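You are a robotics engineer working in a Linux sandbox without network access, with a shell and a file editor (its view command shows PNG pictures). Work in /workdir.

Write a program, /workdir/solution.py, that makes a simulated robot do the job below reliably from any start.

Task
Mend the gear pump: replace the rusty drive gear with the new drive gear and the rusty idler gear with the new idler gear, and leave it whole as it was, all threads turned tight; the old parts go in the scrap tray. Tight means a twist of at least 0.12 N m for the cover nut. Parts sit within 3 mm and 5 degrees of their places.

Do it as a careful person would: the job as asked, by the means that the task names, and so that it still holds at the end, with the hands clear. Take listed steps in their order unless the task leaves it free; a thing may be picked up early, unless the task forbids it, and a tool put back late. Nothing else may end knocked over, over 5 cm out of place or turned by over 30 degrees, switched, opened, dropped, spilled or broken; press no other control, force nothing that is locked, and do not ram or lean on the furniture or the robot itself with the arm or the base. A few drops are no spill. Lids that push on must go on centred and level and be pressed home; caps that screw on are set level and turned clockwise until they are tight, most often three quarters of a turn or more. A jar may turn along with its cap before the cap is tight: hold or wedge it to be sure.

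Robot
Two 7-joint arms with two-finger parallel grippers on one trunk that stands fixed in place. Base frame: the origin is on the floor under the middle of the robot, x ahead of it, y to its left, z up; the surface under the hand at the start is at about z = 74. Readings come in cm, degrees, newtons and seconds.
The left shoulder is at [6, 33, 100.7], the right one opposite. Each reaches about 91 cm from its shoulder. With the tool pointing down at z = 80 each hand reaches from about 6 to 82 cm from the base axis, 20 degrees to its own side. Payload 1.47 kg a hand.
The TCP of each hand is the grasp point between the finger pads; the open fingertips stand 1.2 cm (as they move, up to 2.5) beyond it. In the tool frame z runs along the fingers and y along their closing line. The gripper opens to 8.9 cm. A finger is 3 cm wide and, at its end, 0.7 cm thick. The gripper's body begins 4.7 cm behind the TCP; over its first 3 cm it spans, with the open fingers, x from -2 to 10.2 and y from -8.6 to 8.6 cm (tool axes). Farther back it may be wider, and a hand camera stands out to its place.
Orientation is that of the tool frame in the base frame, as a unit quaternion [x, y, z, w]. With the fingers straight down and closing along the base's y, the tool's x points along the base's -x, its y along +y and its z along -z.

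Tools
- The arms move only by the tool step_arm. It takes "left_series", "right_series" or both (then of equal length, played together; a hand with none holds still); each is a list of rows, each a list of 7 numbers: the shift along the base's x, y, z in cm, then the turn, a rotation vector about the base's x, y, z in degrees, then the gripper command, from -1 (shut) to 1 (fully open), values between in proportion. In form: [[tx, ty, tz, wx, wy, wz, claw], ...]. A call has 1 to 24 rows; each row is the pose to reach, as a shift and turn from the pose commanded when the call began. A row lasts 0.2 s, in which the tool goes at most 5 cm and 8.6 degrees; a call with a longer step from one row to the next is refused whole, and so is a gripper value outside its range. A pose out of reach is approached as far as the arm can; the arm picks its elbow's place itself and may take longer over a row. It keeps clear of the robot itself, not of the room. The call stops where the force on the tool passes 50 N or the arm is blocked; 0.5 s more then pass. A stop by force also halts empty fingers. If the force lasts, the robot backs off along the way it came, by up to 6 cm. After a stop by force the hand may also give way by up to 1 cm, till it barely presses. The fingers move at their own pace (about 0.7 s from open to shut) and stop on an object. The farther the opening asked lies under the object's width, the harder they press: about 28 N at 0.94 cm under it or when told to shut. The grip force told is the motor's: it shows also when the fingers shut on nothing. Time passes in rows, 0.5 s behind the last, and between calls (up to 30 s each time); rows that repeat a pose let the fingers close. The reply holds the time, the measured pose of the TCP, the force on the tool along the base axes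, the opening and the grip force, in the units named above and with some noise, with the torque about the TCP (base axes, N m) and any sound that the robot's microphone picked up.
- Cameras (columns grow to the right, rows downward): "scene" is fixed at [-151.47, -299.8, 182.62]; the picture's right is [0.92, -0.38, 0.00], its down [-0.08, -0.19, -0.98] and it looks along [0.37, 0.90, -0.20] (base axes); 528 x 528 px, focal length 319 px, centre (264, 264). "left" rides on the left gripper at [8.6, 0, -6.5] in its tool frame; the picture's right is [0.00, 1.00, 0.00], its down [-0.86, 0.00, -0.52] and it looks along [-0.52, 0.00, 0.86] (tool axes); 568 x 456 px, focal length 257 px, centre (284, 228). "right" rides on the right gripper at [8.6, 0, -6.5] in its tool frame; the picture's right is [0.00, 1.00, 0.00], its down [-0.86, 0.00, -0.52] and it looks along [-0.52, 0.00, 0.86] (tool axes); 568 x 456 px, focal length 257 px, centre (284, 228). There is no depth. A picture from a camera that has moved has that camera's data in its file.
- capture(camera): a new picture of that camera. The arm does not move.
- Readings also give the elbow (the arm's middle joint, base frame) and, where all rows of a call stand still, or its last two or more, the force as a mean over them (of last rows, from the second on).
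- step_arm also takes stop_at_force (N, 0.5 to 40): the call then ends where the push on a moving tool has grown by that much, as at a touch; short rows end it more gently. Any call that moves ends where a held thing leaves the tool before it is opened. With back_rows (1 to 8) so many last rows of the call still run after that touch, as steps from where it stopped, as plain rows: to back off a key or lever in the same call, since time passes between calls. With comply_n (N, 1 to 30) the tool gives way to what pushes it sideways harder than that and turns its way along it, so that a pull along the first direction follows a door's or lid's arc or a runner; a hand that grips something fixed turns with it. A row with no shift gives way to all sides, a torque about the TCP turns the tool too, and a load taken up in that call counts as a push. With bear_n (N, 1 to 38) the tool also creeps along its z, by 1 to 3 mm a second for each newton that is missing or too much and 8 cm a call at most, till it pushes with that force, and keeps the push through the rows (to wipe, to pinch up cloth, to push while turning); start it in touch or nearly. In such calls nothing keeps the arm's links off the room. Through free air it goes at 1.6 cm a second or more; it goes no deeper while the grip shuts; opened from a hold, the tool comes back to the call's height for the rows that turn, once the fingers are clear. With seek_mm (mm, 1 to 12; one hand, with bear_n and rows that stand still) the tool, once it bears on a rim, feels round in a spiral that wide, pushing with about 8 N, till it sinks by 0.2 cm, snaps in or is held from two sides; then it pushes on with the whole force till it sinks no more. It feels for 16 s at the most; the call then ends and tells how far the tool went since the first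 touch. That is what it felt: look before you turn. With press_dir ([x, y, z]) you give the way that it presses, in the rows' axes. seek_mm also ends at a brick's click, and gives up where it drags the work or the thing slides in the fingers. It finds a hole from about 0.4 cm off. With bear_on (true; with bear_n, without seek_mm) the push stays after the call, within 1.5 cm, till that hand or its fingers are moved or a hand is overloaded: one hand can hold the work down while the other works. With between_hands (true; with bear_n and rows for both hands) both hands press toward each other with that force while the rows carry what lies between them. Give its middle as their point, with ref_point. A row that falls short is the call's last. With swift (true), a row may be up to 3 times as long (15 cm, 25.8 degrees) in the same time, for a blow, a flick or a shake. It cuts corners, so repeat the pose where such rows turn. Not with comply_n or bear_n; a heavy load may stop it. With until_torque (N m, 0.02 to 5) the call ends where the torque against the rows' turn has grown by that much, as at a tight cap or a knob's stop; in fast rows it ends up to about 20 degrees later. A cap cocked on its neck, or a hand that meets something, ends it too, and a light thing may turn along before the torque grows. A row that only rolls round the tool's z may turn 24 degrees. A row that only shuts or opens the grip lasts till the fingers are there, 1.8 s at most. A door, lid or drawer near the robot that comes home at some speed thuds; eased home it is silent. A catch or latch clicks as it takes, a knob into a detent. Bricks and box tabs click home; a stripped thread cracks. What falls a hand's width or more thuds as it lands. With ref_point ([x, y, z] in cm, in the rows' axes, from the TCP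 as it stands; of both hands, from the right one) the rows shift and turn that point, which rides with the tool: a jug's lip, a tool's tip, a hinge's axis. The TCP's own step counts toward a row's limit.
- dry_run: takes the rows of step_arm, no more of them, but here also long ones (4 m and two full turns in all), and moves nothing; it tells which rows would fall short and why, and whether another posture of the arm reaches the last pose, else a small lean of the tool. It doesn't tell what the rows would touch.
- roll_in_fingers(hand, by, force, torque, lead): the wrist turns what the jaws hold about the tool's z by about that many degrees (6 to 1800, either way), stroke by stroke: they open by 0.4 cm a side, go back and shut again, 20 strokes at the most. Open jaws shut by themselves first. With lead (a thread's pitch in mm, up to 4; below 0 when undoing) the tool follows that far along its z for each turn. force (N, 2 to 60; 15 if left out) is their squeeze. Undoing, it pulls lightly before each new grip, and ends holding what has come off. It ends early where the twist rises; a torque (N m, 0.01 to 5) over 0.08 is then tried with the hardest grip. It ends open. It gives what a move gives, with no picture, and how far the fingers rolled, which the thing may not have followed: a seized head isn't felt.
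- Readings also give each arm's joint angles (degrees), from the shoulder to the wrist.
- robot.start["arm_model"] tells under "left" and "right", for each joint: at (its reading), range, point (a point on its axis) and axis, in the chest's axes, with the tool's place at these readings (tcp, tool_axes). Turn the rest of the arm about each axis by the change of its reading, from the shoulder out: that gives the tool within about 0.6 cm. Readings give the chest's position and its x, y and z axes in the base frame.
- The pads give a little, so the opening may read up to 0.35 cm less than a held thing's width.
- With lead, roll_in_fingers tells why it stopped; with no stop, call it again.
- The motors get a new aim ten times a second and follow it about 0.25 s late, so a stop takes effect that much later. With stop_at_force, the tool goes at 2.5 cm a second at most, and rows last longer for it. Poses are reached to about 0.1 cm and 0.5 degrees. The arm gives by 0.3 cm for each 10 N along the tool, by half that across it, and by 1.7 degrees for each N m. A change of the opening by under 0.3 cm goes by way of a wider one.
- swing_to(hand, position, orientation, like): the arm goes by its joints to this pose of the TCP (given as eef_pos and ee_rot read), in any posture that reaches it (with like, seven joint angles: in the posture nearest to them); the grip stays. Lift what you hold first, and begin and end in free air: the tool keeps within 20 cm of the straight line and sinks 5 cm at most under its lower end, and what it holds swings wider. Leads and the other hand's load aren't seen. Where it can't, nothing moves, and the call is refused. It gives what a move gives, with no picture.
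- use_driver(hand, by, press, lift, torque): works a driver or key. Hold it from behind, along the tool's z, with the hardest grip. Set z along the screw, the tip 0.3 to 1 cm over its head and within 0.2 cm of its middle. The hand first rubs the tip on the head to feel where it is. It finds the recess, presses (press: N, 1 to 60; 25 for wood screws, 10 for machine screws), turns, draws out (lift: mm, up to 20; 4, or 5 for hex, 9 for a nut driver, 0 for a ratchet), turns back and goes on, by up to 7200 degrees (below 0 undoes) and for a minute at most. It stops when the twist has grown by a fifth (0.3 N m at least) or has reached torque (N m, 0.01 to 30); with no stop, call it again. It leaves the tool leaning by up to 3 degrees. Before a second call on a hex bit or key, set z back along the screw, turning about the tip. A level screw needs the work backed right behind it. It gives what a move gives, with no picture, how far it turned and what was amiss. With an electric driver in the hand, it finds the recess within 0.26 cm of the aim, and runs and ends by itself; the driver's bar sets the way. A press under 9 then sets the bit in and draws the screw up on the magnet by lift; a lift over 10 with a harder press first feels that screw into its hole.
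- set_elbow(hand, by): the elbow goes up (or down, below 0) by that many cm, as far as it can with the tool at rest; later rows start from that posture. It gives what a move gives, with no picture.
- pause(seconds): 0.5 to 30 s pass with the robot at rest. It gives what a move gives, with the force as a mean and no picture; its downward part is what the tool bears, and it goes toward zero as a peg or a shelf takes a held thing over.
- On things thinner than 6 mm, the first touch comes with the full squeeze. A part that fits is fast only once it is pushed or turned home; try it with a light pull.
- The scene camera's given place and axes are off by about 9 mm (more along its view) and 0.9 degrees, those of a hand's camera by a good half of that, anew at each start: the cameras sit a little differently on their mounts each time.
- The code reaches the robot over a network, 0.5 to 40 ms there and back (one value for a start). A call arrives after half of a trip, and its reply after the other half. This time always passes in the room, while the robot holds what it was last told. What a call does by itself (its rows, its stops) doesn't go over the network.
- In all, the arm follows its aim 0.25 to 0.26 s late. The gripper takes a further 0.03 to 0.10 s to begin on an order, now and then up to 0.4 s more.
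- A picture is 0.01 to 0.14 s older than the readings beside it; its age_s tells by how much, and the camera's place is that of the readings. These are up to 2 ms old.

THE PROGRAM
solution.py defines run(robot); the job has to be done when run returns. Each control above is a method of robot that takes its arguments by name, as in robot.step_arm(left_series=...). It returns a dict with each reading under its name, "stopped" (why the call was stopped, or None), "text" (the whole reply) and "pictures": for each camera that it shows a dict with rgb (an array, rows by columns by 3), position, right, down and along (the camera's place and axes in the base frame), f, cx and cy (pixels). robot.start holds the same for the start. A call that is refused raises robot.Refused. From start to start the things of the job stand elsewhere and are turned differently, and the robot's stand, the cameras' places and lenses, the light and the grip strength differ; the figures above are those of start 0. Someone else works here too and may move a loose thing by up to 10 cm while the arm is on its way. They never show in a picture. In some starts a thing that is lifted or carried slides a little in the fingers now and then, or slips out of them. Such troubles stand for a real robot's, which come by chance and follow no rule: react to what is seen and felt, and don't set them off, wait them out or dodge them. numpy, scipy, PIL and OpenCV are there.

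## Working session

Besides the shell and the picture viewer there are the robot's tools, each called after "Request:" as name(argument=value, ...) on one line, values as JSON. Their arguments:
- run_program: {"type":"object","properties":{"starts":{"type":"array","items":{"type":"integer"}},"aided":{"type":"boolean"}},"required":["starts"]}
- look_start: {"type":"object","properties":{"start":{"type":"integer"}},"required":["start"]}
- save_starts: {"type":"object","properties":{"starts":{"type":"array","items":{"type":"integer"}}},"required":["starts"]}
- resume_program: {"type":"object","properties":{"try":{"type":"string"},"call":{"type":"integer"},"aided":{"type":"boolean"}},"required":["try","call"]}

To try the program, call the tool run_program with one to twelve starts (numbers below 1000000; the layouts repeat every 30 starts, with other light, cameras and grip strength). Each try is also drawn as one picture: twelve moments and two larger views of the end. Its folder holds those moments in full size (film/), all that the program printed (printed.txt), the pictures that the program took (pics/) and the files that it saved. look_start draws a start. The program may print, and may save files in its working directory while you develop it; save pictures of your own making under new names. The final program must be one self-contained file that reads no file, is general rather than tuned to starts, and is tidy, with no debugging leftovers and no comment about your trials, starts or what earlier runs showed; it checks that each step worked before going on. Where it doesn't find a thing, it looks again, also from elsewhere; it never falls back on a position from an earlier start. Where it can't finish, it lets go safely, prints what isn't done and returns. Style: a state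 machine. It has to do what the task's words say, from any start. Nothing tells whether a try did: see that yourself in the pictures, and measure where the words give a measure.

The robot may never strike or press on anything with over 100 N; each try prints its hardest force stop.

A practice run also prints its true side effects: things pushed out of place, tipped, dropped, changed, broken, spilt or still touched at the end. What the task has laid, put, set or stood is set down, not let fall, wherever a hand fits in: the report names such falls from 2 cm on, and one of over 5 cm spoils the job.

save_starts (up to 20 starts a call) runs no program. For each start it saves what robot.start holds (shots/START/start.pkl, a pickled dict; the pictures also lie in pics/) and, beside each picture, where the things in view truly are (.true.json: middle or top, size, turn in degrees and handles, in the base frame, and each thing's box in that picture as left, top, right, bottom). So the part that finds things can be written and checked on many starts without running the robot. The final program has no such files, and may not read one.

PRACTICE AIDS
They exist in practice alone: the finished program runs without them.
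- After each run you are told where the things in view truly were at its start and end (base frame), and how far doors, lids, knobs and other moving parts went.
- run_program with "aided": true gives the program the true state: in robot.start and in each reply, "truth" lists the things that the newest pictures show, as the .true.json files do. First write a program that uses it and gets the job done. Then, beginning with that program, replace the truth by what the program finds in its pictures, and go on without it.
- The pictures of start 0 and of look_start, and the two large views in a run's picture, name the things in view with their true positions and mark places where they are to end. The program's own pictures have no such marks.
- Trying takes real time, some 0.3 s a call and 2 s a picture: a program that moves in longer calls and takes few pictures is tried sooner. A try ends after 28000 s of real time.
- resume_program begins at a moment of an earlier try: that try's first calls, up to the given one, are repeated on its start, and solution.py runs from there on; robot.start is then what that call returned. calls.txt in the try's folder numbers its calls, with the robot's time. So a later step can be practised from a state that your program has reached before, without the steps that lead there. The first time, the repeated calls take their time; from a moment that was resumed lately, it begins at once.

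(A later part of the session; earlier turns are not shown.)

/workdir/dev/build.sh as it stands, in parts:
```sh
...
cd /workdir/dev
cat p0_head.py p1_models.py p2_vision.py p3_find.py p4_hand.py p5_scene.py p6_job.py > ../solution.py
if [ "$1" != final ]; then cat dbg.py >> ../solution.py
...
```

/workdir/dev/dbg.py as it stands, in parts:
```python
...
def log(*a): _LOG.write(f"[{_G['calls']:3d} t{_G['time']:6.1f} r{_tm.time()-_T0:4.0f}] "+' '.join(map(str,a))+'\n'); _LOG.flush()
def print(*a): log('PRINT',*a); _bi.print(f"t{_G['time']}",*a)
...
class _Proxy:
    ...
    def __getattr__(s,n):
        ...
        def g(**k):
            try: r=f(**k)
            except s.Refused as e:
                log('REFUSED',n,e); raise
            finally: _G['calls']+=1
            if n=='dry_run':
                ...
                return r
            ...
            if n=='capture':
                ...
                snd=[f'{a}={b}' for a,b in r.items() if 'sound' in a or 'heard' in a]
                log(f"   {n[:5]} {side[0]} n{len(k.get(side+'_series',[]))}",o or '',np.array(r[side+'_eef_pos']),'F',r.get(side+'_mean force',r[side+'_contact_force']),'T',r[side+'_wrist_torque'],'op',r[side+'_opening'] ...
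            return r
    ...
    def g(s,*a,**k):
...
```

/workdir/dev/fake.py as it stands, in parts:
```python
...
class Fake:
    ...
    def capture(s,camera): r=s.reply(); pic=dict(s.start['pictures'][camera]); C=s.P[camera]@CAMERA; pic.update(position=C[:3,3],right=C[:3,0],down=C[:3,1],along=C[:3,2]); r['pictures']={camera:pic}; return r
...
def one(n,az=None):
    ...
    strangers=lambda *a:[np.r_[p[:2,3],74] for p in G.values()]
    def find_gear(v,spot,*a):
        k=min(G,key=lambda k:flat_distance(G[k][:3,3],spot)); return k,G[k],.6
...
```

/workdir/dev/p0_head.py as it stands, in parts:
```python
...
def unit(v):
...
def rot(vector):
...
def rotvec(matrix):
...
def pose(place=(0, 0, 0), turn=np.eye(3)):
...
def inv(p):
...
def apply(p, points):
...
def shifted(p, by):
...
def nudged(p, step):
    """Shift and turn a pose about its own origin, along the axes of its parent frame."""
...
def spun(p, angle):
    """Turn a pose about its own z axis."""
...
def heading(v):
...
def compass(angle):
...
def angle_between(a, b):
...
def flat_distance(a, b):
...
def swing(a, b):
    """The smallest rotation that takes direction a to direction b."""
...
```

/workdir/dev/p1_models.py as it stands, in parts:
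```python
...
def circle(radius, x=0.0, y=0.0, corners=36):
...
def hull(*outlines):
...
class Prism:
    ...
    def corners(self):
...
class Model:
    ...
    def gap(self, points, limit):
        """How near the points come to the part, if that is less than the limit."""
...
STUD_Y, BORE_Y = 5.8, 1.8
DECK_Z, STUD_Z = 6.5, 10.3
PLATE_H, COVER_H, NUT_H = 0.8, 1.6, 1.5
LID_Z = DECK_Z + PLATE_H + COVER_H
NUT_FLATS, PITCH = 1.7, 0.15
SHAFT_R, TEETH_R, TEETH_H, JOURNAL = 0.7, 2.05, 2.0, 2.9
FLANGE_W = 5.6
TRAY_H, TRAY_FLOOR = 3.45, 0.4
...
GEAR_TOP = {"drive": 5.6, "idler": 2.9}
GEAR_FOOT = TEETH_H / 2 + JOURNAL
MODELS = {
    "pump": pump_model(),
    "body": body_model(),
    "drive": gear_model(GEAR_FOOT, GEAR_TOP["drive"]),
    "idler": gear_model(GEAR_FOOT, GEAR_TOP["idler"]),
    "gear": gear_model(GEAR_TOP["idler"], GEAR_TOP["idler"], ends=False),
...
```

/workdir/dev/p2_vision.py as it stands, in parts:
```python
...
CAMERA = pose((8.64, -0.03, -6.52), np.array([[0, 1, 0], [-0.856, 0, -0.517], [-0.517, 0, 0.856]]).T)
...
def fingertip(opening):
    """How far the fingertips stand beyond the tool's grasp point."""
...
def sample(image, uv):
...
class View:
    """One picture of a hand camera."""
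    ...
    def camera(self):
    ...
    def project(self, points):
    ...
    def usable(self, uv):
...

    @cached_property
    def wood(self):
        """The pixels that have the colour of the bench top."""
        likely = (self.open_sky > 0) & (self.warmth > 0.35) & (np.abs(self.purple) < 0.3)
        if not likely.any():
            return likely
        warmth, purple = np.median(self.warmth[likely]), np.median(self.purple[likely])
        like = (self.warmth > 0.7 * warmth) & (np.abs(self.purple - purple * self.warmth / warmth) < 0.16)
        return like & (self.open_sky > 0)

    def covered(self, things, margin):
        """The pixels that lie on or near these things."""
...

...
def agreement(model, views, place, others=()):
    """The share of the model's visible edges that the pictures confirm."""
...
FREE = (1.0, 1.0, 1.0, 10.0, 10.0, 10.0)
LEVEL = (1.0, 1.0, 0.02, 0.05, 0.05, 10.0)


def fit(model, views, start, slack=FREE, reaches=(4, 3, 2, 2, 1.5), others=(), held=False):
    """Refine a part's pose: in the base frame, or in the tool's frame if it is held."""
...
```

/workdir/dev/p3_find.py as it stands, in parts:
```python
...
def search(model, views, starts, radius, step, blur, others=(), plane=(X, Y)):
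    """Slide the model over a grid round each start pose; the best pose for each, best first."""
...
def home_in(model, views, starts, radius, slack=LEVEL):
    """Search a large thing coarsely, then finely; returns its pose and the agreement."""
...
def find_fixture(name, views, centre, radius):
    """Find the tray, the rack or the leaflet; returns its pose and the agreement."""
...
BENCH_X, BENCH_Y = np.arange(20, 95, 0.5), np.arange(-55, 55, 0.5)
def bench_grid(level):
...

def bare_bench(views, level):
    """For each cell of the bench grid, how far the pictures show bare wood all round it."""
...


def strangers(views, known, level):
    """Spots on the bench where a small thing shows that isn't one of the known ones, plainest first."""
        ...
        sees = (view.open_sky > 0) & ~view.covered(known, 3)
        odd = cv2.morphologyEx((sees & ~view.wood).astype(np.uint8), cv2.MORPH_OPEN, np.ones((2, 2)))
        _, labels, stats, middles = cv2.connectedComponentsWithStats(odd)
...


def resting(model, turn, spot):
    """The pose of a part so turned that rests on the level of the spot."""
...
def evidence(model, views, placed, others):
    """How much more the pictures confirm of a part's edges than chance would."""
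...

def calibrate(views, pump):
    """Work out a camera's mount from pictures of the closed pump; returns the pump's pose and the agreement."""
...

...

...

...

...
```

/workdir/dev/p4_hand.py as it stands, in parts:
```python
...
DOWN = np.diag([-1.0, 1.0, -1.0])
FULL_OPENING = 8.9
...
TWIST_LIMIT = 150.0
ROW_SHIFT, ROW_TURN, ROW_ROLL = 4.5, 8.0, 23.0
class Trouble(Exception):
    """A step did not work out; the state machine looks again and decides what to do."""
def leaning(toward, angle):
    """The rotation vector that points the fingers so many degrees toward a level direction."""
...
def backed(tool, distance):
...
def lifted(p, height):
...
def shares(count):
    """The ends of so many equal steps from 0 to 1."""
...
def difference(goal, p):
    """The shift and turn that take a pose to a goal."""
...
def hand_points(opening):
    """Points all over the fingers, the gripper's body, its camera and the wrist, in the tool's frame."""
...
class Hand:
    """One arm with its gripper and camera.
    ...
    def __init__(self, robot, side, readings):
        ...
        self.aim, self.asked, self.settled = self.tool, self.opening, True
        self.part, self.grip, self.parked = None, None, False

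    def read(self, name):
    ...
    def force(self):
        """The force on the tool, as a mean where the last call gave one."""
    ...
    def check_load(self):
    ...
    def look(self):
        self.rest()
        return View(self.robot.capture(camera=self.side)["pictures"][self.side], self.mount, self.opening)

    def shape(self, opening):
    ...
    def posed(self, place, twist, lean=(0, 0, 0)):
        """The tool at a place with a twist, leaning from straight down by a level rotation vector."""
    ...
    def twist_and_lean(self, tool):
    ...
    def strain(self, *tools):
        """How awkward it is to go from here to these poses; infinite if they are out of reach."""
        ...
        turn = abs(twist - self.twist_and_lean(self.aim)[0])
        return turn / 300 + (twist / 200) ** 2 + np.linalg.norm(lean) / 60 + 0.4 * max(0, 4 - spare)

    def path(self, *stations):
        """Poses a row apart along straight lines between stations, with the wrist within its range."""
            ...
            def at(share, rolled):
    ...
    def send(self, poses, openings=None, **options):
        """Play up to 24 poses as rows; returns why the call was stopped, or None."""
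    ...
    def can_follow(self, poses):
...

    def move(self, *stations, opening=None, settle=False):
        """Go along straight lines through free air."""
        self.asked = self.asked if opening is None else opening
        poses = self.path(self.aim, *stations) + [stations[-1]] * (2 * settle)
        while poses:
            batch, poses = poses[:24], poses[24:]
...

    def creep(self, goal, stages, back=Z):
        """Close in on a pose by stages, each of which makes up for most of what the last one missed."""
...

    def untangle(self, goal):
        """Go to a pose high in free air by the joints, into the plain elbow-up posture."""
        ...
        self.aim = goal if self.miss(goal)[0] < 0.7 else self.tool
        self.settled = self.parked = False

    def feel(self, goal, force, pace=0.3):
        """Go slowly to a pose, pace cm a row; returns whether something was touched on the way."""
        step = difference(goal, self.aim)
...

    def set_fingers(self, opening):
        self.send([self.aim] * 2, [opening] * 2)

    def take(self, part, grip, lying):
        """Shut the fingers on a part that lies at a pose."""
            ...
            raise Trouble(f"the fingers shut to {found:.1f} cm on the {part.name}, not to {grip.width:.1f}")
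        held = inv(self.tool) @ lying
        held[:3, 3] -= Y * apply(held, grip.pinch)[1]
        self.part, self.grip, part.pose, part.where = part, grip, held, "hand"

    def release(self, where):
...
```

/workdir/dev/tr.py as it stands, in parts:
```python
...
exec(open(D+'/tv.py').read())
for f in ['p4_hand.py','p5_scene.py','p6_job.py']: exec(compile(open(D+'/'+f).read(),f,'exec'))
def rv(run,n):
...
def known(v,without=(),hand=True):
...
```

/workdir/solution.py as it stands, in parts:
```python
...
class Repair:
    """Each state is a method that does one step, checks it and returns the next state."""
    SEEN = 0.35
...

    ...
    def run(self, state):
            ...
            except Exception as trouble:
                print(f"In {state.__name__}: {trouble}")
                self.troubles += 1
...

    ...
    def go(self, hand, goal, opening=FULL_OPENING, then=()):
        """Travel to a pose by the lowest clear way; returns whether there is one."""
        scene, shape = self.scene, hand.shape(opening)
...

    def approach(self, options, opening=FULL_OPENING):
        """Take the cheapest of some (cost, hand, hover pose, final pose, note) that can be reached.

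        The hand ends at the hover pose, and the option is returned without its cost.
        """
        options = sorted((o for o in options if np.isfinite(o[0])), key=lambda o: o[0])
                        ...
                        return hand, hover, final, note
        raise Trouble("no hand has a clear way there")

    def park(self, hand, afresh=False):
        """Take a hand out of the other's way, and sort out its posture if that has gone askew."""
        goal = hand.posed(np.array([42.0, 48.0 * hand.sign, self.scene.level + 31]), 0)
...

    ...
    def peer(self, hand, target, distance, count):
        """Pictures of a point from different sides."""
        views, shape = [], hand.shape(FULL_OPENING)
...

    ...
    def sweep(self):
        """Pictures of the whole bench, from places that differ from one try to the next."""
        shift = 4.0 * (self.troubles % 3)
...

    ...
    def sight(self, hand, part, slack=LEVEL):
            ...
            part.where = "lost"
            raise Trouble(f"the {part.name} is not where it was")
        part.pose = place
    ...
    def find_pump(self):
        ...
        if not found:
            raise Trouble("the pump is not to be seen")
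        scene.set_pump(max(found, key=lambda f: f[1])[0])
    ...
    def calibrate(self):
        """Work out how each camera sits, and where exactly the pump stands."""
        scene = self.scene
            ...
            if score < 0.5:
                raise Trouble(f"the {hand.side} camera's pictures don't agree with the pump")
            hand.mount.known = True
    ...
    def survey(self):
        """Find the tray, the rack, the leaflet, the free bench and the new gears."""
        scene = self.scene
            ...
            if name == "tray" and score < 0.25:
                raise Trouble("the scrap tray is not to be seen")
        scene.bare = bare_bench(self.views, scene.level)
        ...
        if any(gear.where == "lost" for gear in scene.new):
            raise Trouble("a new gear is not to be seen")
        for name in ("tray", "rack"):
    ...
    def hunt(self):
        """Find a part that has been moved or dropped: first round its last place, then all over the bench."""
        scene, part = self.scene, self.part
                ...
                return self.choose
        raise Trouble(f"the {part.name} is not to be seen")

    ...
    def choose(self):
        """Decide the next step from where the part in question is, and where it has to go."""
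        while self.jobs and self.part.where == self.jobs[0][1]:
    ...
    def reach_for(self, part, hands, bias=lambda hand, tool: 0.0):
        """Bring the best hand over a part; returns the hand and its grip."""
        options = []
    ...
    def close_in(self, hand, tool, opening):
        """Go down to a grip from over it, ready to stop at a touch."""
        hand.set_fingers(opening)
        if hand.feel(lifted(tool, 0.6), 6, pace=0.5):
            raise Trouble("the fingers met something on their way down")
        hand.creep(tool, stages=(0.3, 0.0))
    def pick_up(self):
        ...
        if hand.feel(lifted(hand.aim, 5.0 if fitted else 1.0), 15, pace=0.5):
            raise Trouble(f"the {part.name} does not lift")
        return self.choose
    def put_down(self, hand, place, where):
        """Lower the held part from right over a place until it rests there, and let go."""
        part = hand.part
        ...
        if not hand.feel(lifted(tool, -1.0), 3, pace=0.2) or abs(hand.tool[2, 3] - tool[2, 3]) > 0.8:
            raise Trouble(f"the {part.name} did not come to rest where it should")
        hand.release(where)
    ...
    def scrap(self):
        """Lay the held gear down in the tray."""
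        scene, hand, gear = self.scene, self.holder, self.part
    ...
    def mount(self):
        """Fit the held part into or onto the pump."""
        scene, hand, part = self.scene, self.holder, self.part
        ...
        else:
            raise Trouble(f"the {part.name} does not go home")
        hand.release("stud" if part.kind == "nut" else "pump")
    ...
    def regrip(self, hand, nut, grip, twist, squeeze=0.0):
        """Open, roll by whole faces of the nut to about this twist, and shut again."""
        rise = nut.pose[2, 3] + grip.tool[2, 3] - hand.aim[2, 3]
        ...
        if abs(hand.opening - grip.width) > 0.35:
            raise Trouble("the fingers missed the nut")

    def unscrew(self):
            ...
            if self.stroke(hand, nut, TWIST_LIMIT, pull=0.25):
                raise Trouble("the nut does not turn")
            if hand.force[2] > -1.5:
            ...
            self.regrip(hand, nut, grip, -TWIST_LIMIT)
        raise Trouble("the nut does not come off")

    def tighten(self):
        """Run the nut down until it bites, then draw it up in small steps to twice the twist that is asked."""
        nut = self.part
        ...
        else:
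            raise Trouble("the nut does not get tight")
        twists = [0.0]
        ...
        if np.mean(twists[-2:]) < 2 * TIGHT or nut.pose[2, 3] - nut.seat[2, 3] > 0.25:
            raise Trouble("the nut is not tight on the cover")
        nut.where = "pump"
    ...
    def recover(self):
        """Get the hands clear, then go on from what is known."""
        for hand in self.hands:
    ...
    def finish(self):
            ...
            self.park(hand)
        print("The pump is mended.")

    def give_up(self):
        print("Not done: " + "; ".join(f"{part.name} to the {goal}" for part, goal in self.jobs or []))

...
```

View /workdir/v/a.png

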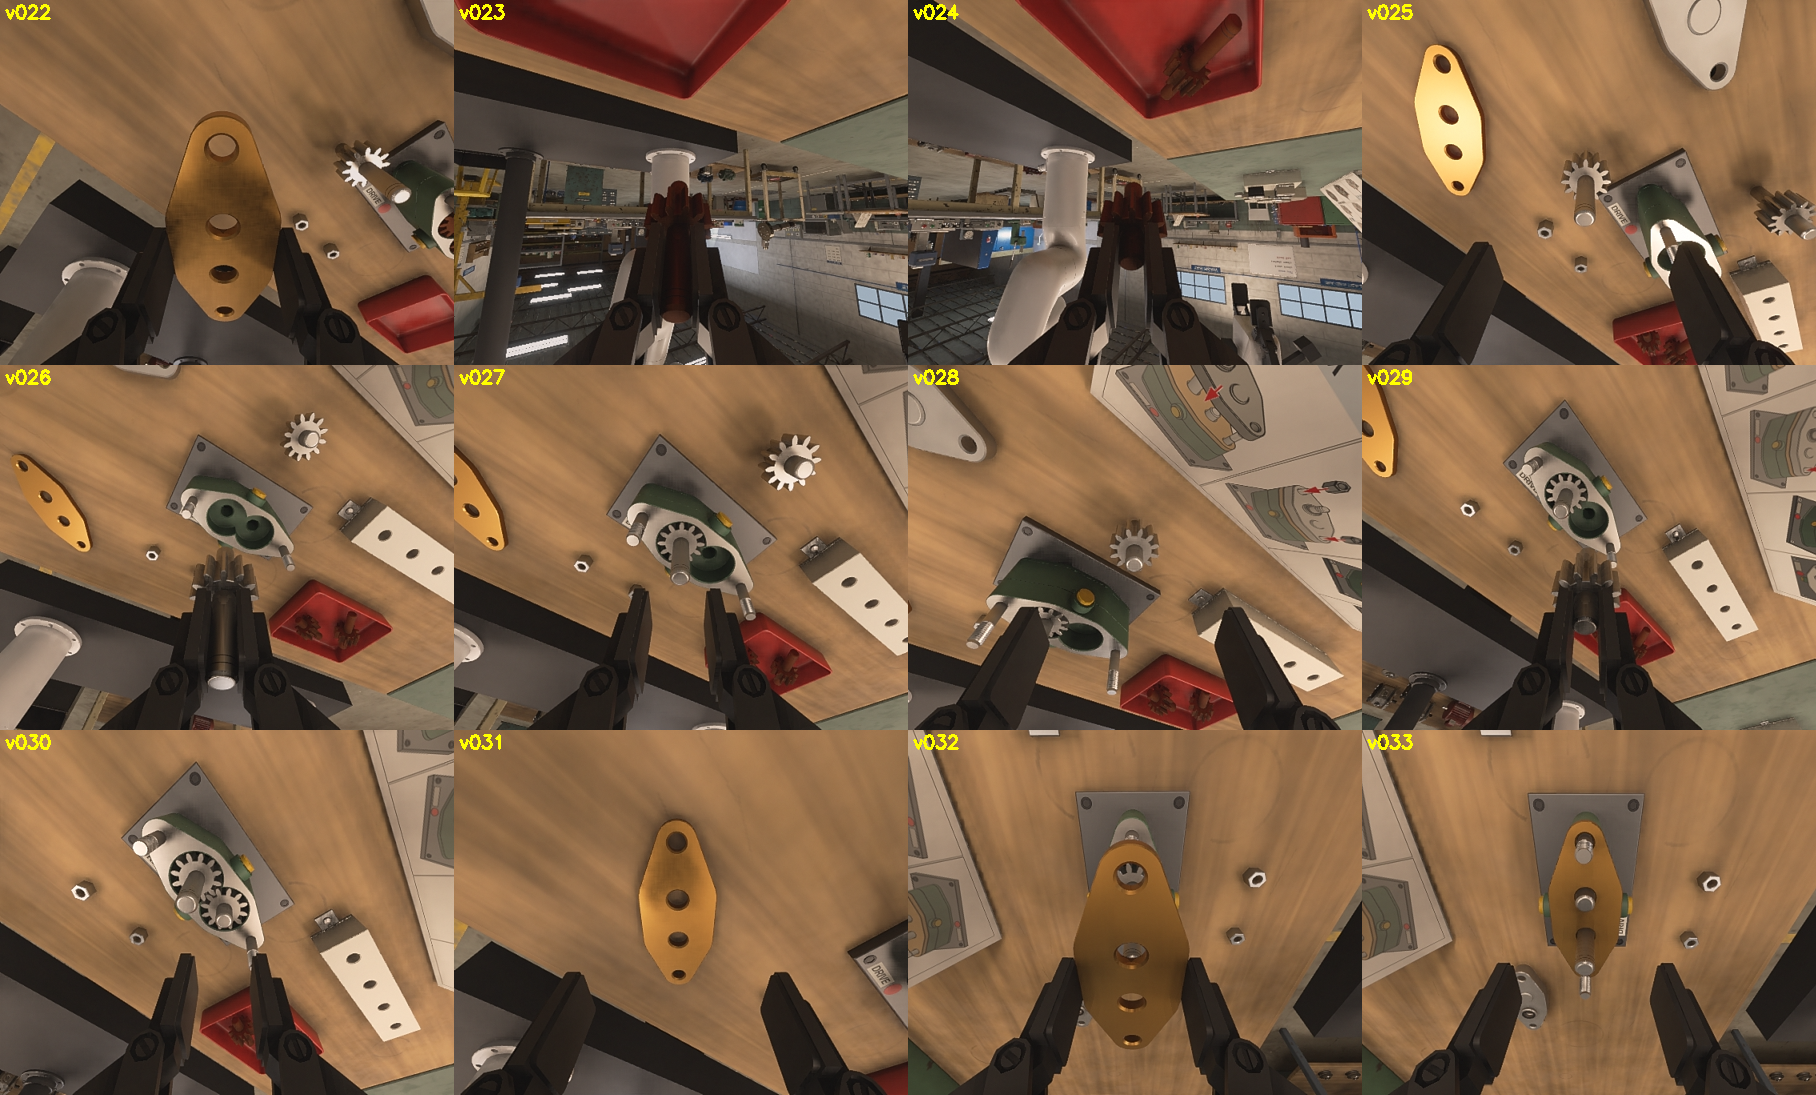

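```bash
cd /workdir/dev; mkdir -p v1 && cp p?_*.py dbg.py fake.py v1/
python3 - <<'E'
import re
def sub(f,a,b,n=1):
    s=open(f).read(); assert s.count(a)>=1,(f,a); open(f,'w').write(s.replace(a,b,n))
# ---- vision
sub('p2_vision.py','''    def covered(self, things, margin):''','''    @cached_property
    def plain(self):
        """The pixels of bench-top colour that lie on no edge."""
        shade = cv2.GaussianBlur(np.log(self.smooth + 20), (0, 0), 0.9)
        slope = np.dstack([cv2.Sobel(shade, cv2.CV_32F, *d, scale=0.125) for d in ((1, 0), (0, 1))])
        return self.wood & (np.linalg.norm(slope, axis=2) < 0.07)

    def covered(self, things, margin):''')
sub('p2_vision.py','''LEVEL = (1.0, 1.0, 0.02, 0.05, 0.05, 10.0)
''','''LEVEL = (1.0, 1.0, 0.02, 0.05, 0.05, 10.0)
SEATED = (0.03, 0.03, 0.5, 0.3, 0.3, 10.0)
''')
open('p2_vision.py','a').write('''

def best_fit(model, views, starts, slack, others=(), held=False):
    """The best of the fits from several starts, with a slight preference for the first."""
    found = [fit(model, views, start, slack, (3, 2, 2, 1.5), others, held) for start in starts]
    return max(found, key=lambda f: f[1] + 0.02 * (f is found[0]))
''')
# ---- hand
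s=open('p4_hand.py').read()
a=s.index('    def creep('); b=s.index('    def untangle(')
s=s[:a]+'''    def raise_elbow(self):
        """Bring the elbow back up if it has swung out sideways."""
        _, lift, swivel = np.sin(np.radians(self.read("joint angles")[:3]))
        if abs(lift * swivel) > 0.3:
            self.note(self.robot.set_elbow(hand=self.side, by=15))
            self.check_load()

'''+s[b:]
s=s.replace('''        self.settled = self.parked = False

    def feel''','''        self.settled = self.parked = False
        self.check_load()

    def feel''')
s=s.replace('''    def set_fingers(self''','''    def seek(self, force):
        """Press the held part down and feel round until it sinks."""
        self.send([self.aim] * 2, bear_n=force, seek_mm=4, press_dir=[0, 0, -1])
        self.aim = self.tool

    def set_fingers(self''')
s=s.replace('''        held = inv(self.tool) @ lying
        held[:3, 3] -= Y * apply(held, grip.pinch)[1]
        self.part, self.grip, part.pose, part.where = part, grip, held, "hand"
''','''        left_free_by_pads = difference(inv(self.tool) @ lying, inv(grip.tool)) * (1, 0, 1, 0, 1, 0)
        part.pose, part.where = nudged(inv(grip.tool), left_free_by_pads), "hand"
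        self.part, self.grip, self.deliveries = part, grip, 0
''')
s=s.replace('''        self.part, self.grip, self.parked = None, None, False
''','''        self.part, self.grip, self.deliveries = None, None, 0
        self.parked, self.view = False, None
''')
s=s.replace('''        return View(self.robot.capture(camera=self.side)["pictures"][self.side], self.mount, self.opening)
''','''        self.view = View(self.robot.capture(camera=self.side)["pictures"][self.side], self.mount, self.opening)
        return self.view
''')
s=s.replace('''        return turn / 300 + (twist / 200) ** 2 + np.linalg.norm(lean) / 60 + 0.4 * max(0, 4 - spare)
''','''        camera_under = max(0.0, -tools[0][2, 0])
        return turn / 300 + (twist / 200) ** 2 + lean @ lean / 40 ** 2 + 3 * camera_under + 0.4 * max(0, 4 - spare)

    def serves(self, place):
        """Whether the hand can work at this pose with its fingers straight down."""
        return flat_distance(place[:3, 3], self.shoulder) < 66
''')
s=s.replace('''    def move(self, *stations, opening=None, settle=False):
        """Go along straight lines through free air."""
        self.asked = self.asked if opening is None else opening
        poses = self.path(self.aim, *stations) + [stations[-1]] * (2 * settle)
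''','''    def move(self, *stations):
        """Go along straight lines through free air."""
        poses = self.path(self.aim, *stations)
''')
open('p4_hand.py','w').write(s)
E
cat > p5_scene.py <<'E'

# ---------------------------------------------------------------- the scene

CRUISE_Z = 13.5
Grip = namedtuple("Grip", "tool pinch width clear cost mounts")


def make_grip(height, yaw, lean, width, depth, cost=0.0, mounts=True):
    """A grip in a part's frame: the fingertips reach by depth past a point on the part's axis."""
    tool = backed(pose(Z * height, rot(Z * yaw) @ rot(Y * lean) @ DOWN), fingertip(width) - depth)
    return Grip(tool, Z * height, width, width + 1.5, cost, mounts)


@lru_cache(maxsize=None)
def grips(kind):
    """The ways to hold a part. After one that doesn't let it be mounted, it is set down and gripped anew."""
    if kind in ("plate", "cover"):
        return [make_grip(0.17, yaw, 0, FLANGE_W, 0) for yaw in (90, 270)]
    if kind == "nut":
        by_top = [make_grip(0.35, yaw, 0, NUT_FLATS, 0) for yaw in range(0, 360, 60)]
        across = [make_grip(1.0, yaw, lean, 1.85, 0.05, 3.0, False) for yaw in range(30, 360, 60) for lean in (-55, 55)]
        return by_top + across
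    floor = TEETH_H / 2 + (0.5 if kind == "drive" else 0.3)
    by_top = [make_grip(floor + np.abs(compass(lean)) @ (0.8, 1.2, 0), yaw, lean, 2 * SHAFT_R, 0.8, abs(lean) / 20)
              for yaw in range(0, 360, 15) for lean in range(-45, 46, 15)]
    across = [make_grip(height, yaw, side * lean, width, depth, cost + abs(lean - 90) / 40, False)
              for height, width, depth, cost in ((-0.3, 4.0, 1.2, 1.0), (-2.6, 2 * SHAFT_R, 0.9, 2.5))
              for yaw in range(15, 360, 30) for lean in range(75, 121, 15) for side in (1, -1)]
    return by_top + across


class Part:
    """A loose part. Its pose is in the base frame, or in the tool's frame while a hand holds it.

    It is in one of these: pump, stud (a nut not yet tight), bench (set aside), tray, loose, hand or lost.
    """

    def __init__(self, name, kind, seat, fitted=True):
        self.name, self.kind, self.model, self.seat = name, kind, MODELS[kind], seat
        self.pose, self.where = (seat, "pump") if fitted else (None, "lost")
        self.is_gear, self.is_flat = kind in GEAR_TOP, kind in ("plate", "cover")
        self.is_rusty = self.is_gear and fitted

    def spins(self, place):
        """A pose turned about the part's axis in small steps: through a tooth, a face, or a few degrees."""
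        step = 5 if self.is_gear else 2 if self.is_flat else 10
        return [spun(place, step * k) for k in (0, 1, -1, 2, -2, 3)]

    def turns(self, tilt):
        """The ways to hold the part with its axis so far from upright, when the tool only pitches and yaws."""
        level = DOWN @ self.pose[:3, :3]
        ways = [swing(level[:, 2], rot(Y * angle) @ Z) @ level for angle in {tilt, -tilt}]
        return [rot(Z * yaw) @ way for way in ways for yaw in range(0, 360, 30)]


class Scene:
    """What is known of the bench and the things on it."""
    NEAR = 2.0

    def __init__(self):
        self.level = 74.0
        self.pump, self.fixtures, self.parts, self.bare = None, {}, [], None

    def set_pump(self, pump):
        """Lay out the parts of the closed pump, and the two new gears that are yet to be found."""
        self.pump, self.level = pump, pump[2, 3]
        self.nuts = [Part("cover nut", "nut", pump @ pose((0, y, LID_Z))) for y in (STUD_Y, -STUD_Y)]
        self.cover = Part("pump cover", "cover", pump @ pose(Z * (DECK_Z + PLATE_H)))
        self.plate = Part("wear plate", "plate", pump @ pose(Z * DECK_Z))
        seats = {"drive": pump @ pose((0, BORE_Y, DECK_Z - TEETH_H / 2)),
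                 "idler": pump @ pose((0, -BORE_Y, DECK_Z - TEETH_H / 2), rot(Z * 15))}
        self.rusty = [Part(f"rusty {kind} gear", kind, seat) for kind, seat in seats.items()]
        self.new = [Part(f"new {kind} gear", kind, seat, fitted=False) for kind, seat in seats.items()]
        self.parts = [*self.nuts, self.cover, self.plate, *self.rusty, *self.new]

    def placed(self, without=None):
        return [p for p in self.parts if p is not without and p.where not in ("hand", "lost")]

    def things(self, without=None):
        """The model and pose of all that stands on the bench."""
        return ([(MODELS["body"], self.pump)] * (self.pump is not None)
                + [(MODELS[name], where) for name, where in self.fixtures.items()]
                + [(p.model, p.pose) for p in self.placed(without)])

    def gaps(self, shape, tools):
        """How near a shape comes to the bench and to each thing, over some poses of the tool."""
        points = np.vstack([apply(tool, shape) for tool in tools])
        return np.array([min(points[:, 2].min() - self.level, self.NEAR)]
                        + [model.gap(apply(inv(where), points), self.NEAR) for model, where in self.things()])

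    def crowding(self, shape, tools):
        """A cost for coming near things; infinite for touching one."""
        gaps = self.gaps(shape, tools)
        return np.inf if gaps.min() < 0.08 else (0.5 / (gaps + 0.25) - 0.5 / (self.NEAR + 0.25)).sum()

    def rise_to_cruise(self, shape, tool):
        """How far the tool has to go up to be over all that stands on the bench, but for the leaflet."""
        return max(0.0, self.level + CRUISE_Z - apply(tool, shape)[:, 2].min())

    def over_pump(self, spot, margin=0.0):
        return bool((np.abs(apply(inv(self.pump), spot)[:2]) < np.add((5.0, 8.5), margin)).all())

    def room_in_tray(self, points):
        """How far the points are inside the tray's walls."""
        return ((6.1, 8.6) - np.abs(apply(inv(self.fixtures["tray"]), points)[:, :2]).max(0)).min()

    def floors(self, spot, radius):
        """The heights of the level surfaces near a spot, on which a fallen part may lie."""
        heights = [0.0]
        if self.over_pump(spot, radius):
            heights += [1.0, DECK_Z + PLATE_H * (self.plate.where == "pump") + COVER_H * (self.cover.where == "pump")]
        for name, height in (("tray", TRAY_FLOOR), ("rack", 3.5)):
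            if MODELS[name].gap(apply(inv(self.fixtures[name]), [spot + Z * 0.2]), radius) < radius / 2:
                heights.append(height)
        return heights

    def whereabouts(self, part):
        """What it means for the job that a part has been found in its present pose."""
        off = inv(part.seat) @ part.pose
        if np.hypot(*off[:2, 3]) < 0.45 and off[2, 2] > 0.99 and off[2, 3] < (1.15 if part.kind == "nut" else 0.4):
            return "stud" if part.kind == "nut" else "pump"
        inside = self.room_in_tray(apply(part.pose, part.model.corners)) > -0.3
        return "tray" if part.is_rusty and inside else "loose"

    def seats(self, part):
        """The poses in which a part fits. An idler's teeth have to go between those of the drive gear."""
        if part.is_flat:
            return [part.seat]
        mesh = -heading(self.new[0].pose[:3, 0]) + heading(self.pump[:3, 0]) if part.kind == "idler" else 0.0
        return [spun(part.seat, mesh + angle) for angle in range(0, 360, 30)]

    def free_places(self, part, turn, shoulders):
        """The best few poses with this turn for a part on bare bench within reach, each with a cost."""
        grid, free = bench_grid(self.level), (self.bare > 0).astype(np.uint8)
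        for model, where in self.things():
            cv2.fillConvexPoly(free, hull(bench_cells(apply(where, model.corners))[:, ::-1]).astype(np.int32), 0)
        for gear in self.placed():
            if gear.is_gear and gear.where == "loose":
                free[np.linalg.norm((grid - gear.pose[:3, 3])[..., :2], axis=2) < (4 if gear.pose[2, 2] > 0.9 else 7)] = 0
        clear = 0.5 * ndimage.distance_transform_edt(free)
        spots = grid[::3, ::3][clear[::3, ::3] > 2.5]
        cells = bench_cells(spots[:, None] + part.model.corners @ turn.T)
        room = clear[cells[..., 0], cells[..., 1]].min(1)
        reach = np.array([np.linalg.norm((spots - shoulder)[:, :2], axis=1) for shoulder in shoulders])
        costs = (np.linalg.norm(spots - self.pump[:3, 3], axis=1) / 8 - room.clip(0, 6 if part.is_flat else 8)
                 + (reach.max(0) - 55).clip(0) / 3 + (36 - reach.min(0)).clip(0) / 2)
        return [(costs[k], resting(part.model, turn, spots[k])) for k in np.argsort(costs)
                if room[k] > 2.5 and reach[:, k].max() < 65][:12:4]

    def tray_places(self, gear, turn):
        """The best few poses with this turn for a gear on the tray's floor, each with a cost."""
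        tray, places = self.fixtures["tray"], []
        near = [p for p in self.placed() if flat_distance(p.pose[:3, 3], tray[:3, 3]) < 15]
        empty = all(p.where != "tray" for p in near)
        for x, y in ((x, y) for x in (-2, 0, 2) for y in (-4.5, -2, 2, 4.5)):
            place = resting(gear.model, turn, apply(tray, (x, y, TRAY_FLOOR)))
            fallen = np.vstack([apply(p, gear.model.corners) for p in (place, laid_flat(place))])
            room = min([self.room_in_tray(fallen)] + [p.model.gap(apply(inv(p.pose), fallen), 4) - 0.7 for p in near])
            if room > 0.4:
                places.append((1 / room - empty * abs(y) / 3, place))
        return sorted(places, key=lambda p: p[0])[:2]


def laid_flat(place):
    return pose(place[:3, 3], swing(place[:3, 2], place[:3, 2] * (1, 1, 0)) @ place[:3, :3])
E
python3 - <<'E'
f='/workdir/dev/p3_find.py'; s=open(f).read()
s=s.replace('''def bare_bench(views''','''def bench_cells(points):
    cells = np.rint((points[..., :2] - (BENCH_X[0], BENCH_Y[0])) / 0.5).astype(int)
    return cells.clip(0, (len(BENCH_X) - 1, len(BENCH_Y) - 1))


def bare_bench(views''')
s=s.replace('(sees & ~view.wood)','(sees & ~view.plain)')
a=s.index('def find_gear('); b=s.index('def calibrate(')
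s=s[:a]+'''def settle(model, views, rough, spins, others):
    """Refine a roughly known pose in any attitude; returns the pose and the agreement."""
    near = [nudged(spun(rough, spin), np.r_[0, 0, 0, Z * a]) for a in (-5, 0, 5) for spin in spins]
    return fit(model, views, search(model, views, near, 0.6, 0.15, 1.3, others)[0], others=others)


def find_gear(views, spot, radius, others):
    """Search a gear near a spot, standing, leaning or lying; returns its kind, its pose and the agreement."""
    core = MODELS["gear"]
    standing = [pose(spot + Z * GEAR_FOOT, rot(Z * phase)) for phase in range(0, 30, 6)]
    lying = [pose(spot + Z * height, rot(Z * yaw) @ rot(Y * tilt) @ rot(Z * 15))
             for tilt, height, end in ((58, 2.2, 360), (73, 2.2, 360), (90, 2.0, 180)) for yaw in range(0, end, 15)]
    found = [fit(core, views, p, LEVEL, others=others) for p in search(core, views, standing, radius, 0.2, 1.3)[:2]]
    found += [settle(core, views, p, (-10, 0, 10), others) for p in search(core, views, lying, radius, 0.3, 1.6)[:8]]
    best = max(found, key=lambda f: f[1])[0]
    stands = best[2, 2] > 0.99
    ways = []
    for kind in GEAR_TOP:
        for start in [best] if stands else [best, best @ pose(turn=rot(Y * 180))]:
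            place, score = fit(MODELS[kind], views, start, LEVEL if stands else FREE, (2, 2, 1.5), others)
            sunk = max(0.0, spot[2] - 0.3 - apply(place, MODELS[kind].corners)[:, 2].min())
            ways.append((evidence(MODELS[kind], views, place, others) - 100 * sunk, kind, place, score))
    return max(ways, key=lambda way: way[0])[1:]


def looks_rusty(views, gear):
    """Whether the gear at this pose is redder than the bench, as rust is and bright steel isn't."""
    body = apply(gear, [(x, y, z) for x, y in circle(0.5, corners=8) for z in (-2, -0.7, 0, 0.7, 2)])
    redness = [sample(view.purple, uv)[view.usable(uv)] - np.median(view.purple[view.wood])
               for view in views for uv in [view.project(body)]]
    return np.median(np.concatenate(redness)) > 0.18


def find_nut(views, spot, radius, others):
    """Search a nut near a spot, upright or on its side; returns its pose and the agreement."""
    model = MODELS["nut"]
    upright = [pose(spot, rot(Z * yaw)) for yaw in range(0, 60, 10)]
    on_side = [resting(model, rot(Z * yaw) @ rot(X * 90), spot) for yaw in range(0, 180, 10)]
    starts = [p for ways in (upright, on_side) for p in search(model, views, ways, radius, 0.15, 1.3, others)[:3]]
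    return max((fit(model, views, p, LEVEL, others=others) for p in starts), key=lambda f: f[1])


def find_flat(model, views, spot, radius, others):
    """Search the plate or the cover near a spot, lying flat or propped up; returns its pose and the agreement."""
    rough = search(model, views, [pose(spot, rot(Z * yaw)) for yaw in range(0, 360, 8)], radius, 0.6, 3.0, others)
    found = [home_in(model, views, [p], 0.8) for p in rough[:6]]
    best = max(found, key=lambda f: f[1])
    return best if best[1] > 0.45 else max(best, find_cocked(model, views, rough[:2], others), key=lambda f: f[1])


def find_cocked(model, views, places, others):
    """Search a part that lies tilted over one of these poses; returns its pose and the agreement."""
    tilts = [np.zeros(3)] + [compass(toward) * tilt for tilt in (10, 22) for toward in range(0, 360, 45)]
    starts = [nudged(place, np.r_[Z * height, tilt]) for place in places for tilt in tilts for height in range(6)]
    rough = search(model, views, starts, 4.0, 0.35, 2.0, others)[:8]
    return max((settle(model, views, p, (-5, 0, 5), others) for p in rough), key=lambda f: f[1])


'''+s[b:]
open(f,'w').write(s)
E
cat > p6_job.py <<'E'

# -------------------------------------------------------- the state machine

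TIGHT = 0.12
FIRST_TOUCH = {"drive": 2.9, "idler": 2.9, "plate": 4.6, "cover": 3.8, "nut": 1.4}
THREAD_START = 0.95


class Repair:
    """Each state is a method that does one step, checks it and returns the next state."""
    SEEN = 0.35
    PATIENCE = 8

    def __init__(self, robot):
        self.robot, self.scene = robot, Scene()
        readings = dict(robot.start)
        self.hands = self.left, self.right = [Hand(robot, side, readings) for side in ("left", "right")]
        self.views = [View(readings["pictures"][hand.side], hand.mount, hand.opening) for hand in self.hands]
        self.jobs, self.skipped, self.setbacks = None, [], 0
        self.dice = np.random.default_rng(0)

    def run(self, state):
        while state:
            try:
                state = state()
            except Exception as trouble:
                print(f"In {state.__name__}: {trouble}")
                self.setbacks += 1
                state = self.recover if self.setbacks <= self.PATIENCE else self.finish

    @property
    def part(self):
        return self.jobs[0][0]

    @property
    def goal(self):
        return self.jobs[0][1]

    @property
    def holder(self):
        return next((hand for hand in self.hands if hand.part), None)

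    def other(self, hand):
        return self.right if hand is self.left else self.left

    # -- getting about

    def go(self, hand, goal, then=()):
        """Travel to a pose by the lowest clear way; returns whether there is one."""
        scene, shape = self.scene, hand.shape(FULL_OPENING)
        needed = scene.gaps(shape, [hand.aim, goal]).clip(None, 1.8) - 0.2
        near = flat_distance(hand.aim[:3, 3], goal[:3, 3]) < 3 and np.linalg.norm(rotvec(goal @ inv(hand.aim))) < 10
        routes = [[]] if near else []
        for extra, pull in ((0, 0), (4, 0), (2, 6), (9, 3), (7, 12), (16, 16)):
            tops = [lifted(p, scene.rise_to_cruise(shape, p)) for p in (hand.aim, goal)]
            overs = [shifted(p, Z * extra + pull * unit((hand.shoulder - p[:3, 3]) * (1, 1, 0))) for p in tops]
            routes.append([tops[0], *overs, tops[1]])
        for route in routes:
            stations = [hand.aim, *route, goal]
            stations = [b for a, b in zip(stations, stations[1:]) if not np.allclose(a, b)] or [goal]
            poses = hand.path(hand.aim, *stations)
            if (scene.gaps(shape, poses) >= needed).all() and hand.can_follow(poses + hand.path(goal, *then)):
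                hand.asked = hand.asked if hand.part else FULL_OPENING
                hand.move(*stations)
                hand.raise_elbow()
                return True
        return False

    def approach(self, options):
        """Take the cheapest of some (cost, hand, hover pose, final pose, note) that can be reached.

        After repeated setbacks the choice is shuffled. The hand ends at the hover pose; returns it and the note.
        """
        shuffle = 0.7 * max(0, self.setbacks - 1)
        options = sorted((o for o in options if np.isfinite(o[0])), key=lambda o: o[0] + shuffle * self.dice.random())
        for fresh in (False, True):
            for hand in dict.fromkeys(o[1] for o in options):
                self.park(self.other(hand))
                if fresh:
                    self.park(hand, afresh=True)
                for _, _, hover, final, note in [o for o in options if o[1] is hand][:8]:
                    if self.go(hand, hover, then=[final]):
                        return hand, note
        raise Trouble("no hand has a clear way there")

    def park(self, hand, afresh=False):
        """Take a hand out of the other's way, and sort out its posture if that has gone askew."""
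        goal = hand.posed(np.array([42.0, 48.0 * hand.sign, self.scene.level + 31]), 0)
        high = hand.aim[2, 3] > goal[2, 3]
        if not hand.parked and not (afresh and high) and not self.go(hand, goal):
            hand.move(lifted(hand.aim, max(0.0, goal[2, 3] - hand.aim[2, 3])))
            afresh = True
        if afresh or abs(hand.read("joint angles")[2]) > 45:
            hand.untangle(goal)
        hand.parked = True

    def withdraw(self, hand):
        """Go straight up, away from whatever the fingers have been at. A load that is stuck stays behind."""
        rise = min(7.0, self.scene.rise_to_cruise(hand.shape(hand.asked), hand.aim))
        top = lifted(hand.aim, rise)
        if rise > 0.1 and hand.part and hand.feel(top, 15, pace=0.5):
            hand.release("lost")
        if rise > 0.1 and not hand.part:
            hand.move(top)

    def nearest_hand(self, spot):
        return min(self.hands, key=lambda h: flat_distance(spot, h.shoulder) - 12 * (h is self.left) + 5 * h.parked)

    # -- looking

    def peer(self, hand, target, distance, count):
        """Pictures of a point from different sides."""
        views, shape = [], hand.shape(FULL_OPENING)
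        tools = [backed(hand.posed(target, twist, leaning(target - hand.shoulder, lean)), distance + farther)
                 for twist in range(-135, 136, 30) for lean in (0, 15, 30) for farther in (0, 6)]
        costs = [self.scene.crowding(shape, [tool]) + np.linalg.norm(tool[:3, 3] - target) / 2 for tool in tools]
        for _ in range(count):
            sides = [view.camera[:3, 3] - target for view in views]
            apart = [min([40] + [angle_between((t @ CAMERA)[:3, 3] - target, side) for side in sides]) for t in tools]
            self.approach([(cost + hand.strain(t) - a / 5, hand, t, t, None) for cost, t, a in zip(costs, tools, apart)])
            views.append(hand.look())
        return views

    def overview(self, hand, x, y, twist=-140):
        """A picture from high over a point of the bench; the usual twist looks away from the robot."""
        tools = [hand.posed(np.array([x - back, y, self.scene.level + 28]), twist * hand.sign) for back in (0, 5, 10)]
        self.approach([(20 * k, hand, tool, tool, None) for k, tool in enumerate(tools)])
        return hand.look()

    def sweep(self):
        """Pictures of the whole bench, from places that differ from one try to the next."""
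        shift = 3.0 * (self.setbacks % 3)
        return [self.overview(hand, x + shift, y * hand.sign, twist)
                for hand in self.hands for x, y, twist in ((42, 25, -140), (42, 0, -140), (46, 12, 0))]

    def confirm(self, part, place, score):
        if score < self.SEEN:
            part.where = "lost"
            raise Trouble(f"the {part.name} is not where it was")
        part.pose = place

    def sight(self, hand, part):
        """Check in a new picture that a loose part is where it is thought to be, and note just how it lies."""
        views, others = [hand.look()], self.scene.things(without=part)
        starts = [part.pose] + search(part.model, views, part.spins(part.pose), 1.2, 0.1, 1.5, others)[:2]
        self.confirm(part, *best_fit(part.model, views, starts, LEVEL, others))

    def fit_on_seat(self, views, part, near):
        starts = [lifted(place, height) for height in (0, -0.4, 0.4) for place in part.spins(near)]
        return best_fit(part.model, views, starts, SEATED, self.scene.things(without=part))

    def sight_fitted(self, hand, part):
        """Check in a new picture that a part is in line with its seat; returns how high over it."""
        self.confirm(part, *self.fit_on_seat([hand.look()], part, part.pose))
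        height = max(0.0, part.pose[2, 3] - part.seat[2, 3])
        part.pose = pose(part.seat[:3, 3] + Z * height, rot(Z * heading(part.pose[:3, 0])))
        return height

    def load_has_slid(self, hand):
        """Check in a new picture how the held part lies in the fingers."""
        view, part = hand.look(), hand.part
        pinch = pose(apply(part.pose, hand.grip.pinch))
        pitched = [view.tool @ pinch @ pose(turn=rot(Y * a)) @ inv(pinch) @ part.pose for a in range(-28, 29, 7)]
        rough = search(part.model, [view], pitched, 1.5, 0.12, 1.5, plane=view.tool[:3, (0, 2)].T)[:3]
        spin = 0.5 + 6 * np.abs(part.pose[:3, 2]) * part.is_gear
        place, score = best_fit(part.model, [view], [part.pose] + [inv(view.tool) @ p for p in rough],
                                (0.5, 0.03, 0.5, spin[0], 10.0, spin[2]), held=True)
        ends = [Z * z for z in (part.model.corners[:, 2].min(), 0)] if part.is_gear else part.model.corners
        slid = score >= self.SEEN and np.linalg.norm(apply(place, ends) - apply(part.pose, ends), axis=1).max() > 0.33
        if slid:
            part.pose = place
        return slid

    def tray_has_moved(self, hand):
        """Check in the hand's last picture where the tray stands; if that is in doubt, look with a free hand."""
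        scene, model, old = self.scene, MODELS["tray"], self.scene.fixtures["tray"]
        tray, score = fit(model, [hand.view], old, LEVEL, (4, 3, 2, 2))
        elsewhere, rival = home_in(model, [hand.view], [spun(old, a) for a in range(-27, 28, 9)], 12)
        if score < self.SEEN or rival > score + 0.05 and flat_distance(elsewhere[:3, 3], tray[:3, 3]) > 0.7:
            views = self.peer(self.other(hand) if hand.part else hand, old[:3, 3], 22, 2)
            tray, score = find_fixture("tray", views, old[:3, 3], 16)
            if score < 0.25:
                raise Trouble("the scrap tray is not to be seen")
            tray = spun(tray, 180 * (tray[:3, 0] @ old[:3, 0] < 0))
        for part in scene.parts:
            if part.where == "tray":
                part.pose = tray @ inv(old) @ part.pose
        scene.fixtures["tray"] = tray
        return np.abs(apply(tray, model.corners) - apply(old, model.corners)).max() > 0.8

    def candidates(self, views, part, spot, radius):
        """The (kind, pose, agreement) of what looks most like the part on each surface near a spot."""
        scene, others = self.scene, self.scene.things()
        for height in scene.floors(spot, radius) if self.jobs else [0.0]:
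            if part.is_gear:
                yield find_gear(views, spot + Z * height, radius, others)
            elif part.kind == "nut":
                yield part.kind, *find_nut(views, spot + Z * height, radius, others)
            elif height == 0:
                yield part.kind, *find_flat(part.model, views, spot, radius + 8, others)
        if self.jobs and scene.over_pump(spot, radius):
            for height in (0, 0.7, 1.4) if part.kind == "nut" else (0,):
                yield part.kind, *self.fit_on_seat(views, part, lifted(part.seat, height))
            if part.kind != "nut":
                yield part.kind, *find_cocked(part.model, views, [spun(part.seat, a) for a in (-10, 0, 10)], others)

    def examine(self, spot, radius, wanted):
        """Look closely round a spot on the bench; returns whether one of the wanted parts is there."""
        scene = self.scene
        height = 7 if self.jobs and scene.over_pump(spot) else 4
        views = self.peer(self.nearest_hand(spot), spot + Z * height, 9 + radius, 3)
        self.views += views
        for kind, place, score in sorted(self.candidates(views, wanted[0], spot, radius), key=lambda c: -c[2]):
            taken = any(np.linalg.norm((place - p.pose)[:3, 3]) < 0.7 for p in scene.placed())
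            for part in wanted:
                if part.kind == kind and score >= self.SEEN + 0.1 * (height > 4) and not taken and (
                        not part.is_gear or not self.jobs or looks_rusty(views, place) == part.is_rusty):
                    turned = part.kind == "plate" and place[:3, 0] @ part.pose[:3, 0] < 0
                    part.pose = spun(place, 180 * turned)
                    part.where = scene.whereabouts(part)
                    return True
        return False

    def clues(self, part):
        """Spots where a lost part may be, with radii; each is worked out only when those before have failed."""
        scene = self.scene
        last = np.r_[part.pose[:2, 3], scene.level]

        def suspects(views):
            if part.is_flat:
                spots = [find_flat(part.model, views, last, 35, scene.things())[0][:3, 3] * (1, 1, 0) + Z * scene.level]
            else:
                spots = strangers(views, scene.things(), scene.level)[:6]
            return [(spot, 2.5) for spot in sorted(spots, key=lambda s: flat_distance(s, last)) if self.within_reach(spot)]

        yield last, 4.0
        yield from suspects(self.views[-3:])[:3]
        yield from sorted(((p[:3, 3], 8.0) for p in (scene.pump, scene.fixtures["tray"])),
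                          key=lambda clue: flat_distance(clue[0], last))
        yield from suspects(self.sweep())

    def within_reach(self, spot):
        return min(flat_distance(spot, hand.shoulder) for hand in self.hands) < 78

    # -- states: finding things

    def find_pump(self):
        scene = self.scene
        found = [f for view in self.views for f in find_pump(view, scene.level)]
        for hand in self.hands:
            self.park(hand, afresh=True)
        if max([0] + [score for _, score in found]) < 0.62 or self.setbacks:
            self.views = self.sweep()
            found = [f for view in self.views for f in find_pump(view, scene.level)]
        if not found:
            raise Trouble("the pump is not to be seen")
        scene.set_pump(max(found, key=lambda f: f[1])[0])
        return self.calibrate

    def calibrate(self):
        """Work out how each camera sits, and where exactly the pump stands."""
        scene = self.scene
        for hand in (self.right, self.left):
            x, y, _ = middle = scene.pump[:3, 3]
            wide = self.overview(hand, x - 6, y + 16 * hand.sign)
            views = self.peer(hand, middle + Z * 7, 12, 4) + [wide]
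            pump, score = calibrate(views, scene.pump)
            if score < 0.5:
                raise Trouble(f"the {hand.side} camera's pictures don't agree with the pump")
            hand.mount.known = True
            scene.set_pump(pump)
            self.views = [wide] + self.views + views[:-1]
        return self.survey

    def survey(self):
        """Find the tray, the rack, the leaflet, the free bench and the new gears."""
        scene = self.scene
        if self.setbacks:
            self.views = self.sweep() + self.views[:4]
        for name, offset in (("tray", -5 * Y), ("rack", -5 * Y), ("leaflet", 22 * X)):
            scene.fixtures[name], score = find_fixture(name, self.views[:6 if self.setbacks else 4],
                                                       scene.pump[:3, 3] + offset, 36)
            if name == "tray" and score < 0.25:
                raise Trouble("the scrap tray is not to be seen")
        scene.bare = bare_bench(self.views, scene.level)
        spots = [s for s in strangers(self.views, scene.things(), scene.level) if self.within_reach(s)][:6]
        for spot in sorted(spots[:2], key=lambda s: self.nearest_hand(s).parked) + spots[2:]:
            wanted = [gear for gear in scene.new if gear.where == "lost"]
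            if wanted and all(flat_distance(spot, g.pose[:3, 3]) > 4 for g in scene.new if g not in wanted):
                self.examine(spot, 2.5, wanted)
        if any(gear.where == "lost" for gear in scene.new):
            raise Trouble("a new gear is not to be seen")
        for name in ("tray", "rack"):
            scene.fixtures[name], _ = fit(MODELS[name], self.views, scene.fixtures[name], LEVEL, (3, 2, 2))
        self.jobs = ([(part, "bench") for part in (*scene.nuts, scene.cover, scene.plate)]
                     + [(gear, "tray") for gear in scene.rusty]
                     + [(part, "pump") for part in (*scene.new, scene.plate, scene.cover, *scene.nuts)])
        self.setbacks = 0
        return self.choose

    def hunt(self):
        """Find a part that has been moved or dropped: first round its last place, then all over the bench."""
        part, self.views = self.part, []
        if any(self.examine(spot, radius, [part]) for spot, radius in self.clues(part)):
            return self.choose
        if self.goal == "tray" and self.setbacks > 1:
            self.skipped.append(self.jobs.pop(0))
            return self.choose
        raise Trouble(f"the {part.name} is not to be seen")

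    # -- states: the work

    def choose(self):
        """Decide the next step from where the part in question is, and where it has to go."""
        while self.jobs and self.part.where == self.goal:
            self.jobs.pop(0)
            self.setbacks = 0
        if not self.jobs:
            return self.finish
        part, hand = self.part, self.holder
        if part.where == "lost":
            return self.hunt
        if part.kind == "nut" and part.where in ("pump", "stud"):
            return self.tighten if self.goal == "pump" else self.unscrew
        if not hand:
            return self.pick_up
        hand.deliveries += 1
        if self.goal == "tray" and hand.deliveries <= 3:
            return self.scrap
        if self.goal == "pump" and hand.deliveries <= 2 and hand.grip.mounts and hand.serves(part.seat):
            return self.mount
        return self.set_aside

    def reach_for(self, part, hands, bias):
        """Bring the best hand over a part; returns the hand and its grip."""
        options = []
        for hand in hands:
            for grip in grips(part.kind):
                tool = part.pose @ grip.tool
                hover = lifted(tool, 5.5)
                cost = hand.strain(tool, hover) if tool[2, 2] < -0.4 else np.inf
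                if np.isfinite(cost):
                    cost += self.scene.crowding(hand_points(grip.clear), [tool, lifted(tool, 2.5), hover])
                    options.append((cost + grip.cost + bias(hand, grip, tool), hand, hover, tool, grip))
        return self.approach(options)

    def close_in(self, hand, tool, opening):
        """Go down to a grip from over it, ready to stop at a touch."""
        hand.asked = opening
        hand.move(lifted(tool, 4.5))
        if hand.feel(tool, 6, pace=0.45) and hand.tool[2, 3] > tool[2, 3] + 0.35:
            raise Trouble("the fingers met something on their way down")

    def pick_up(self):
        scene, part = self.scene, self.part

        def detour(hand, grip, _):
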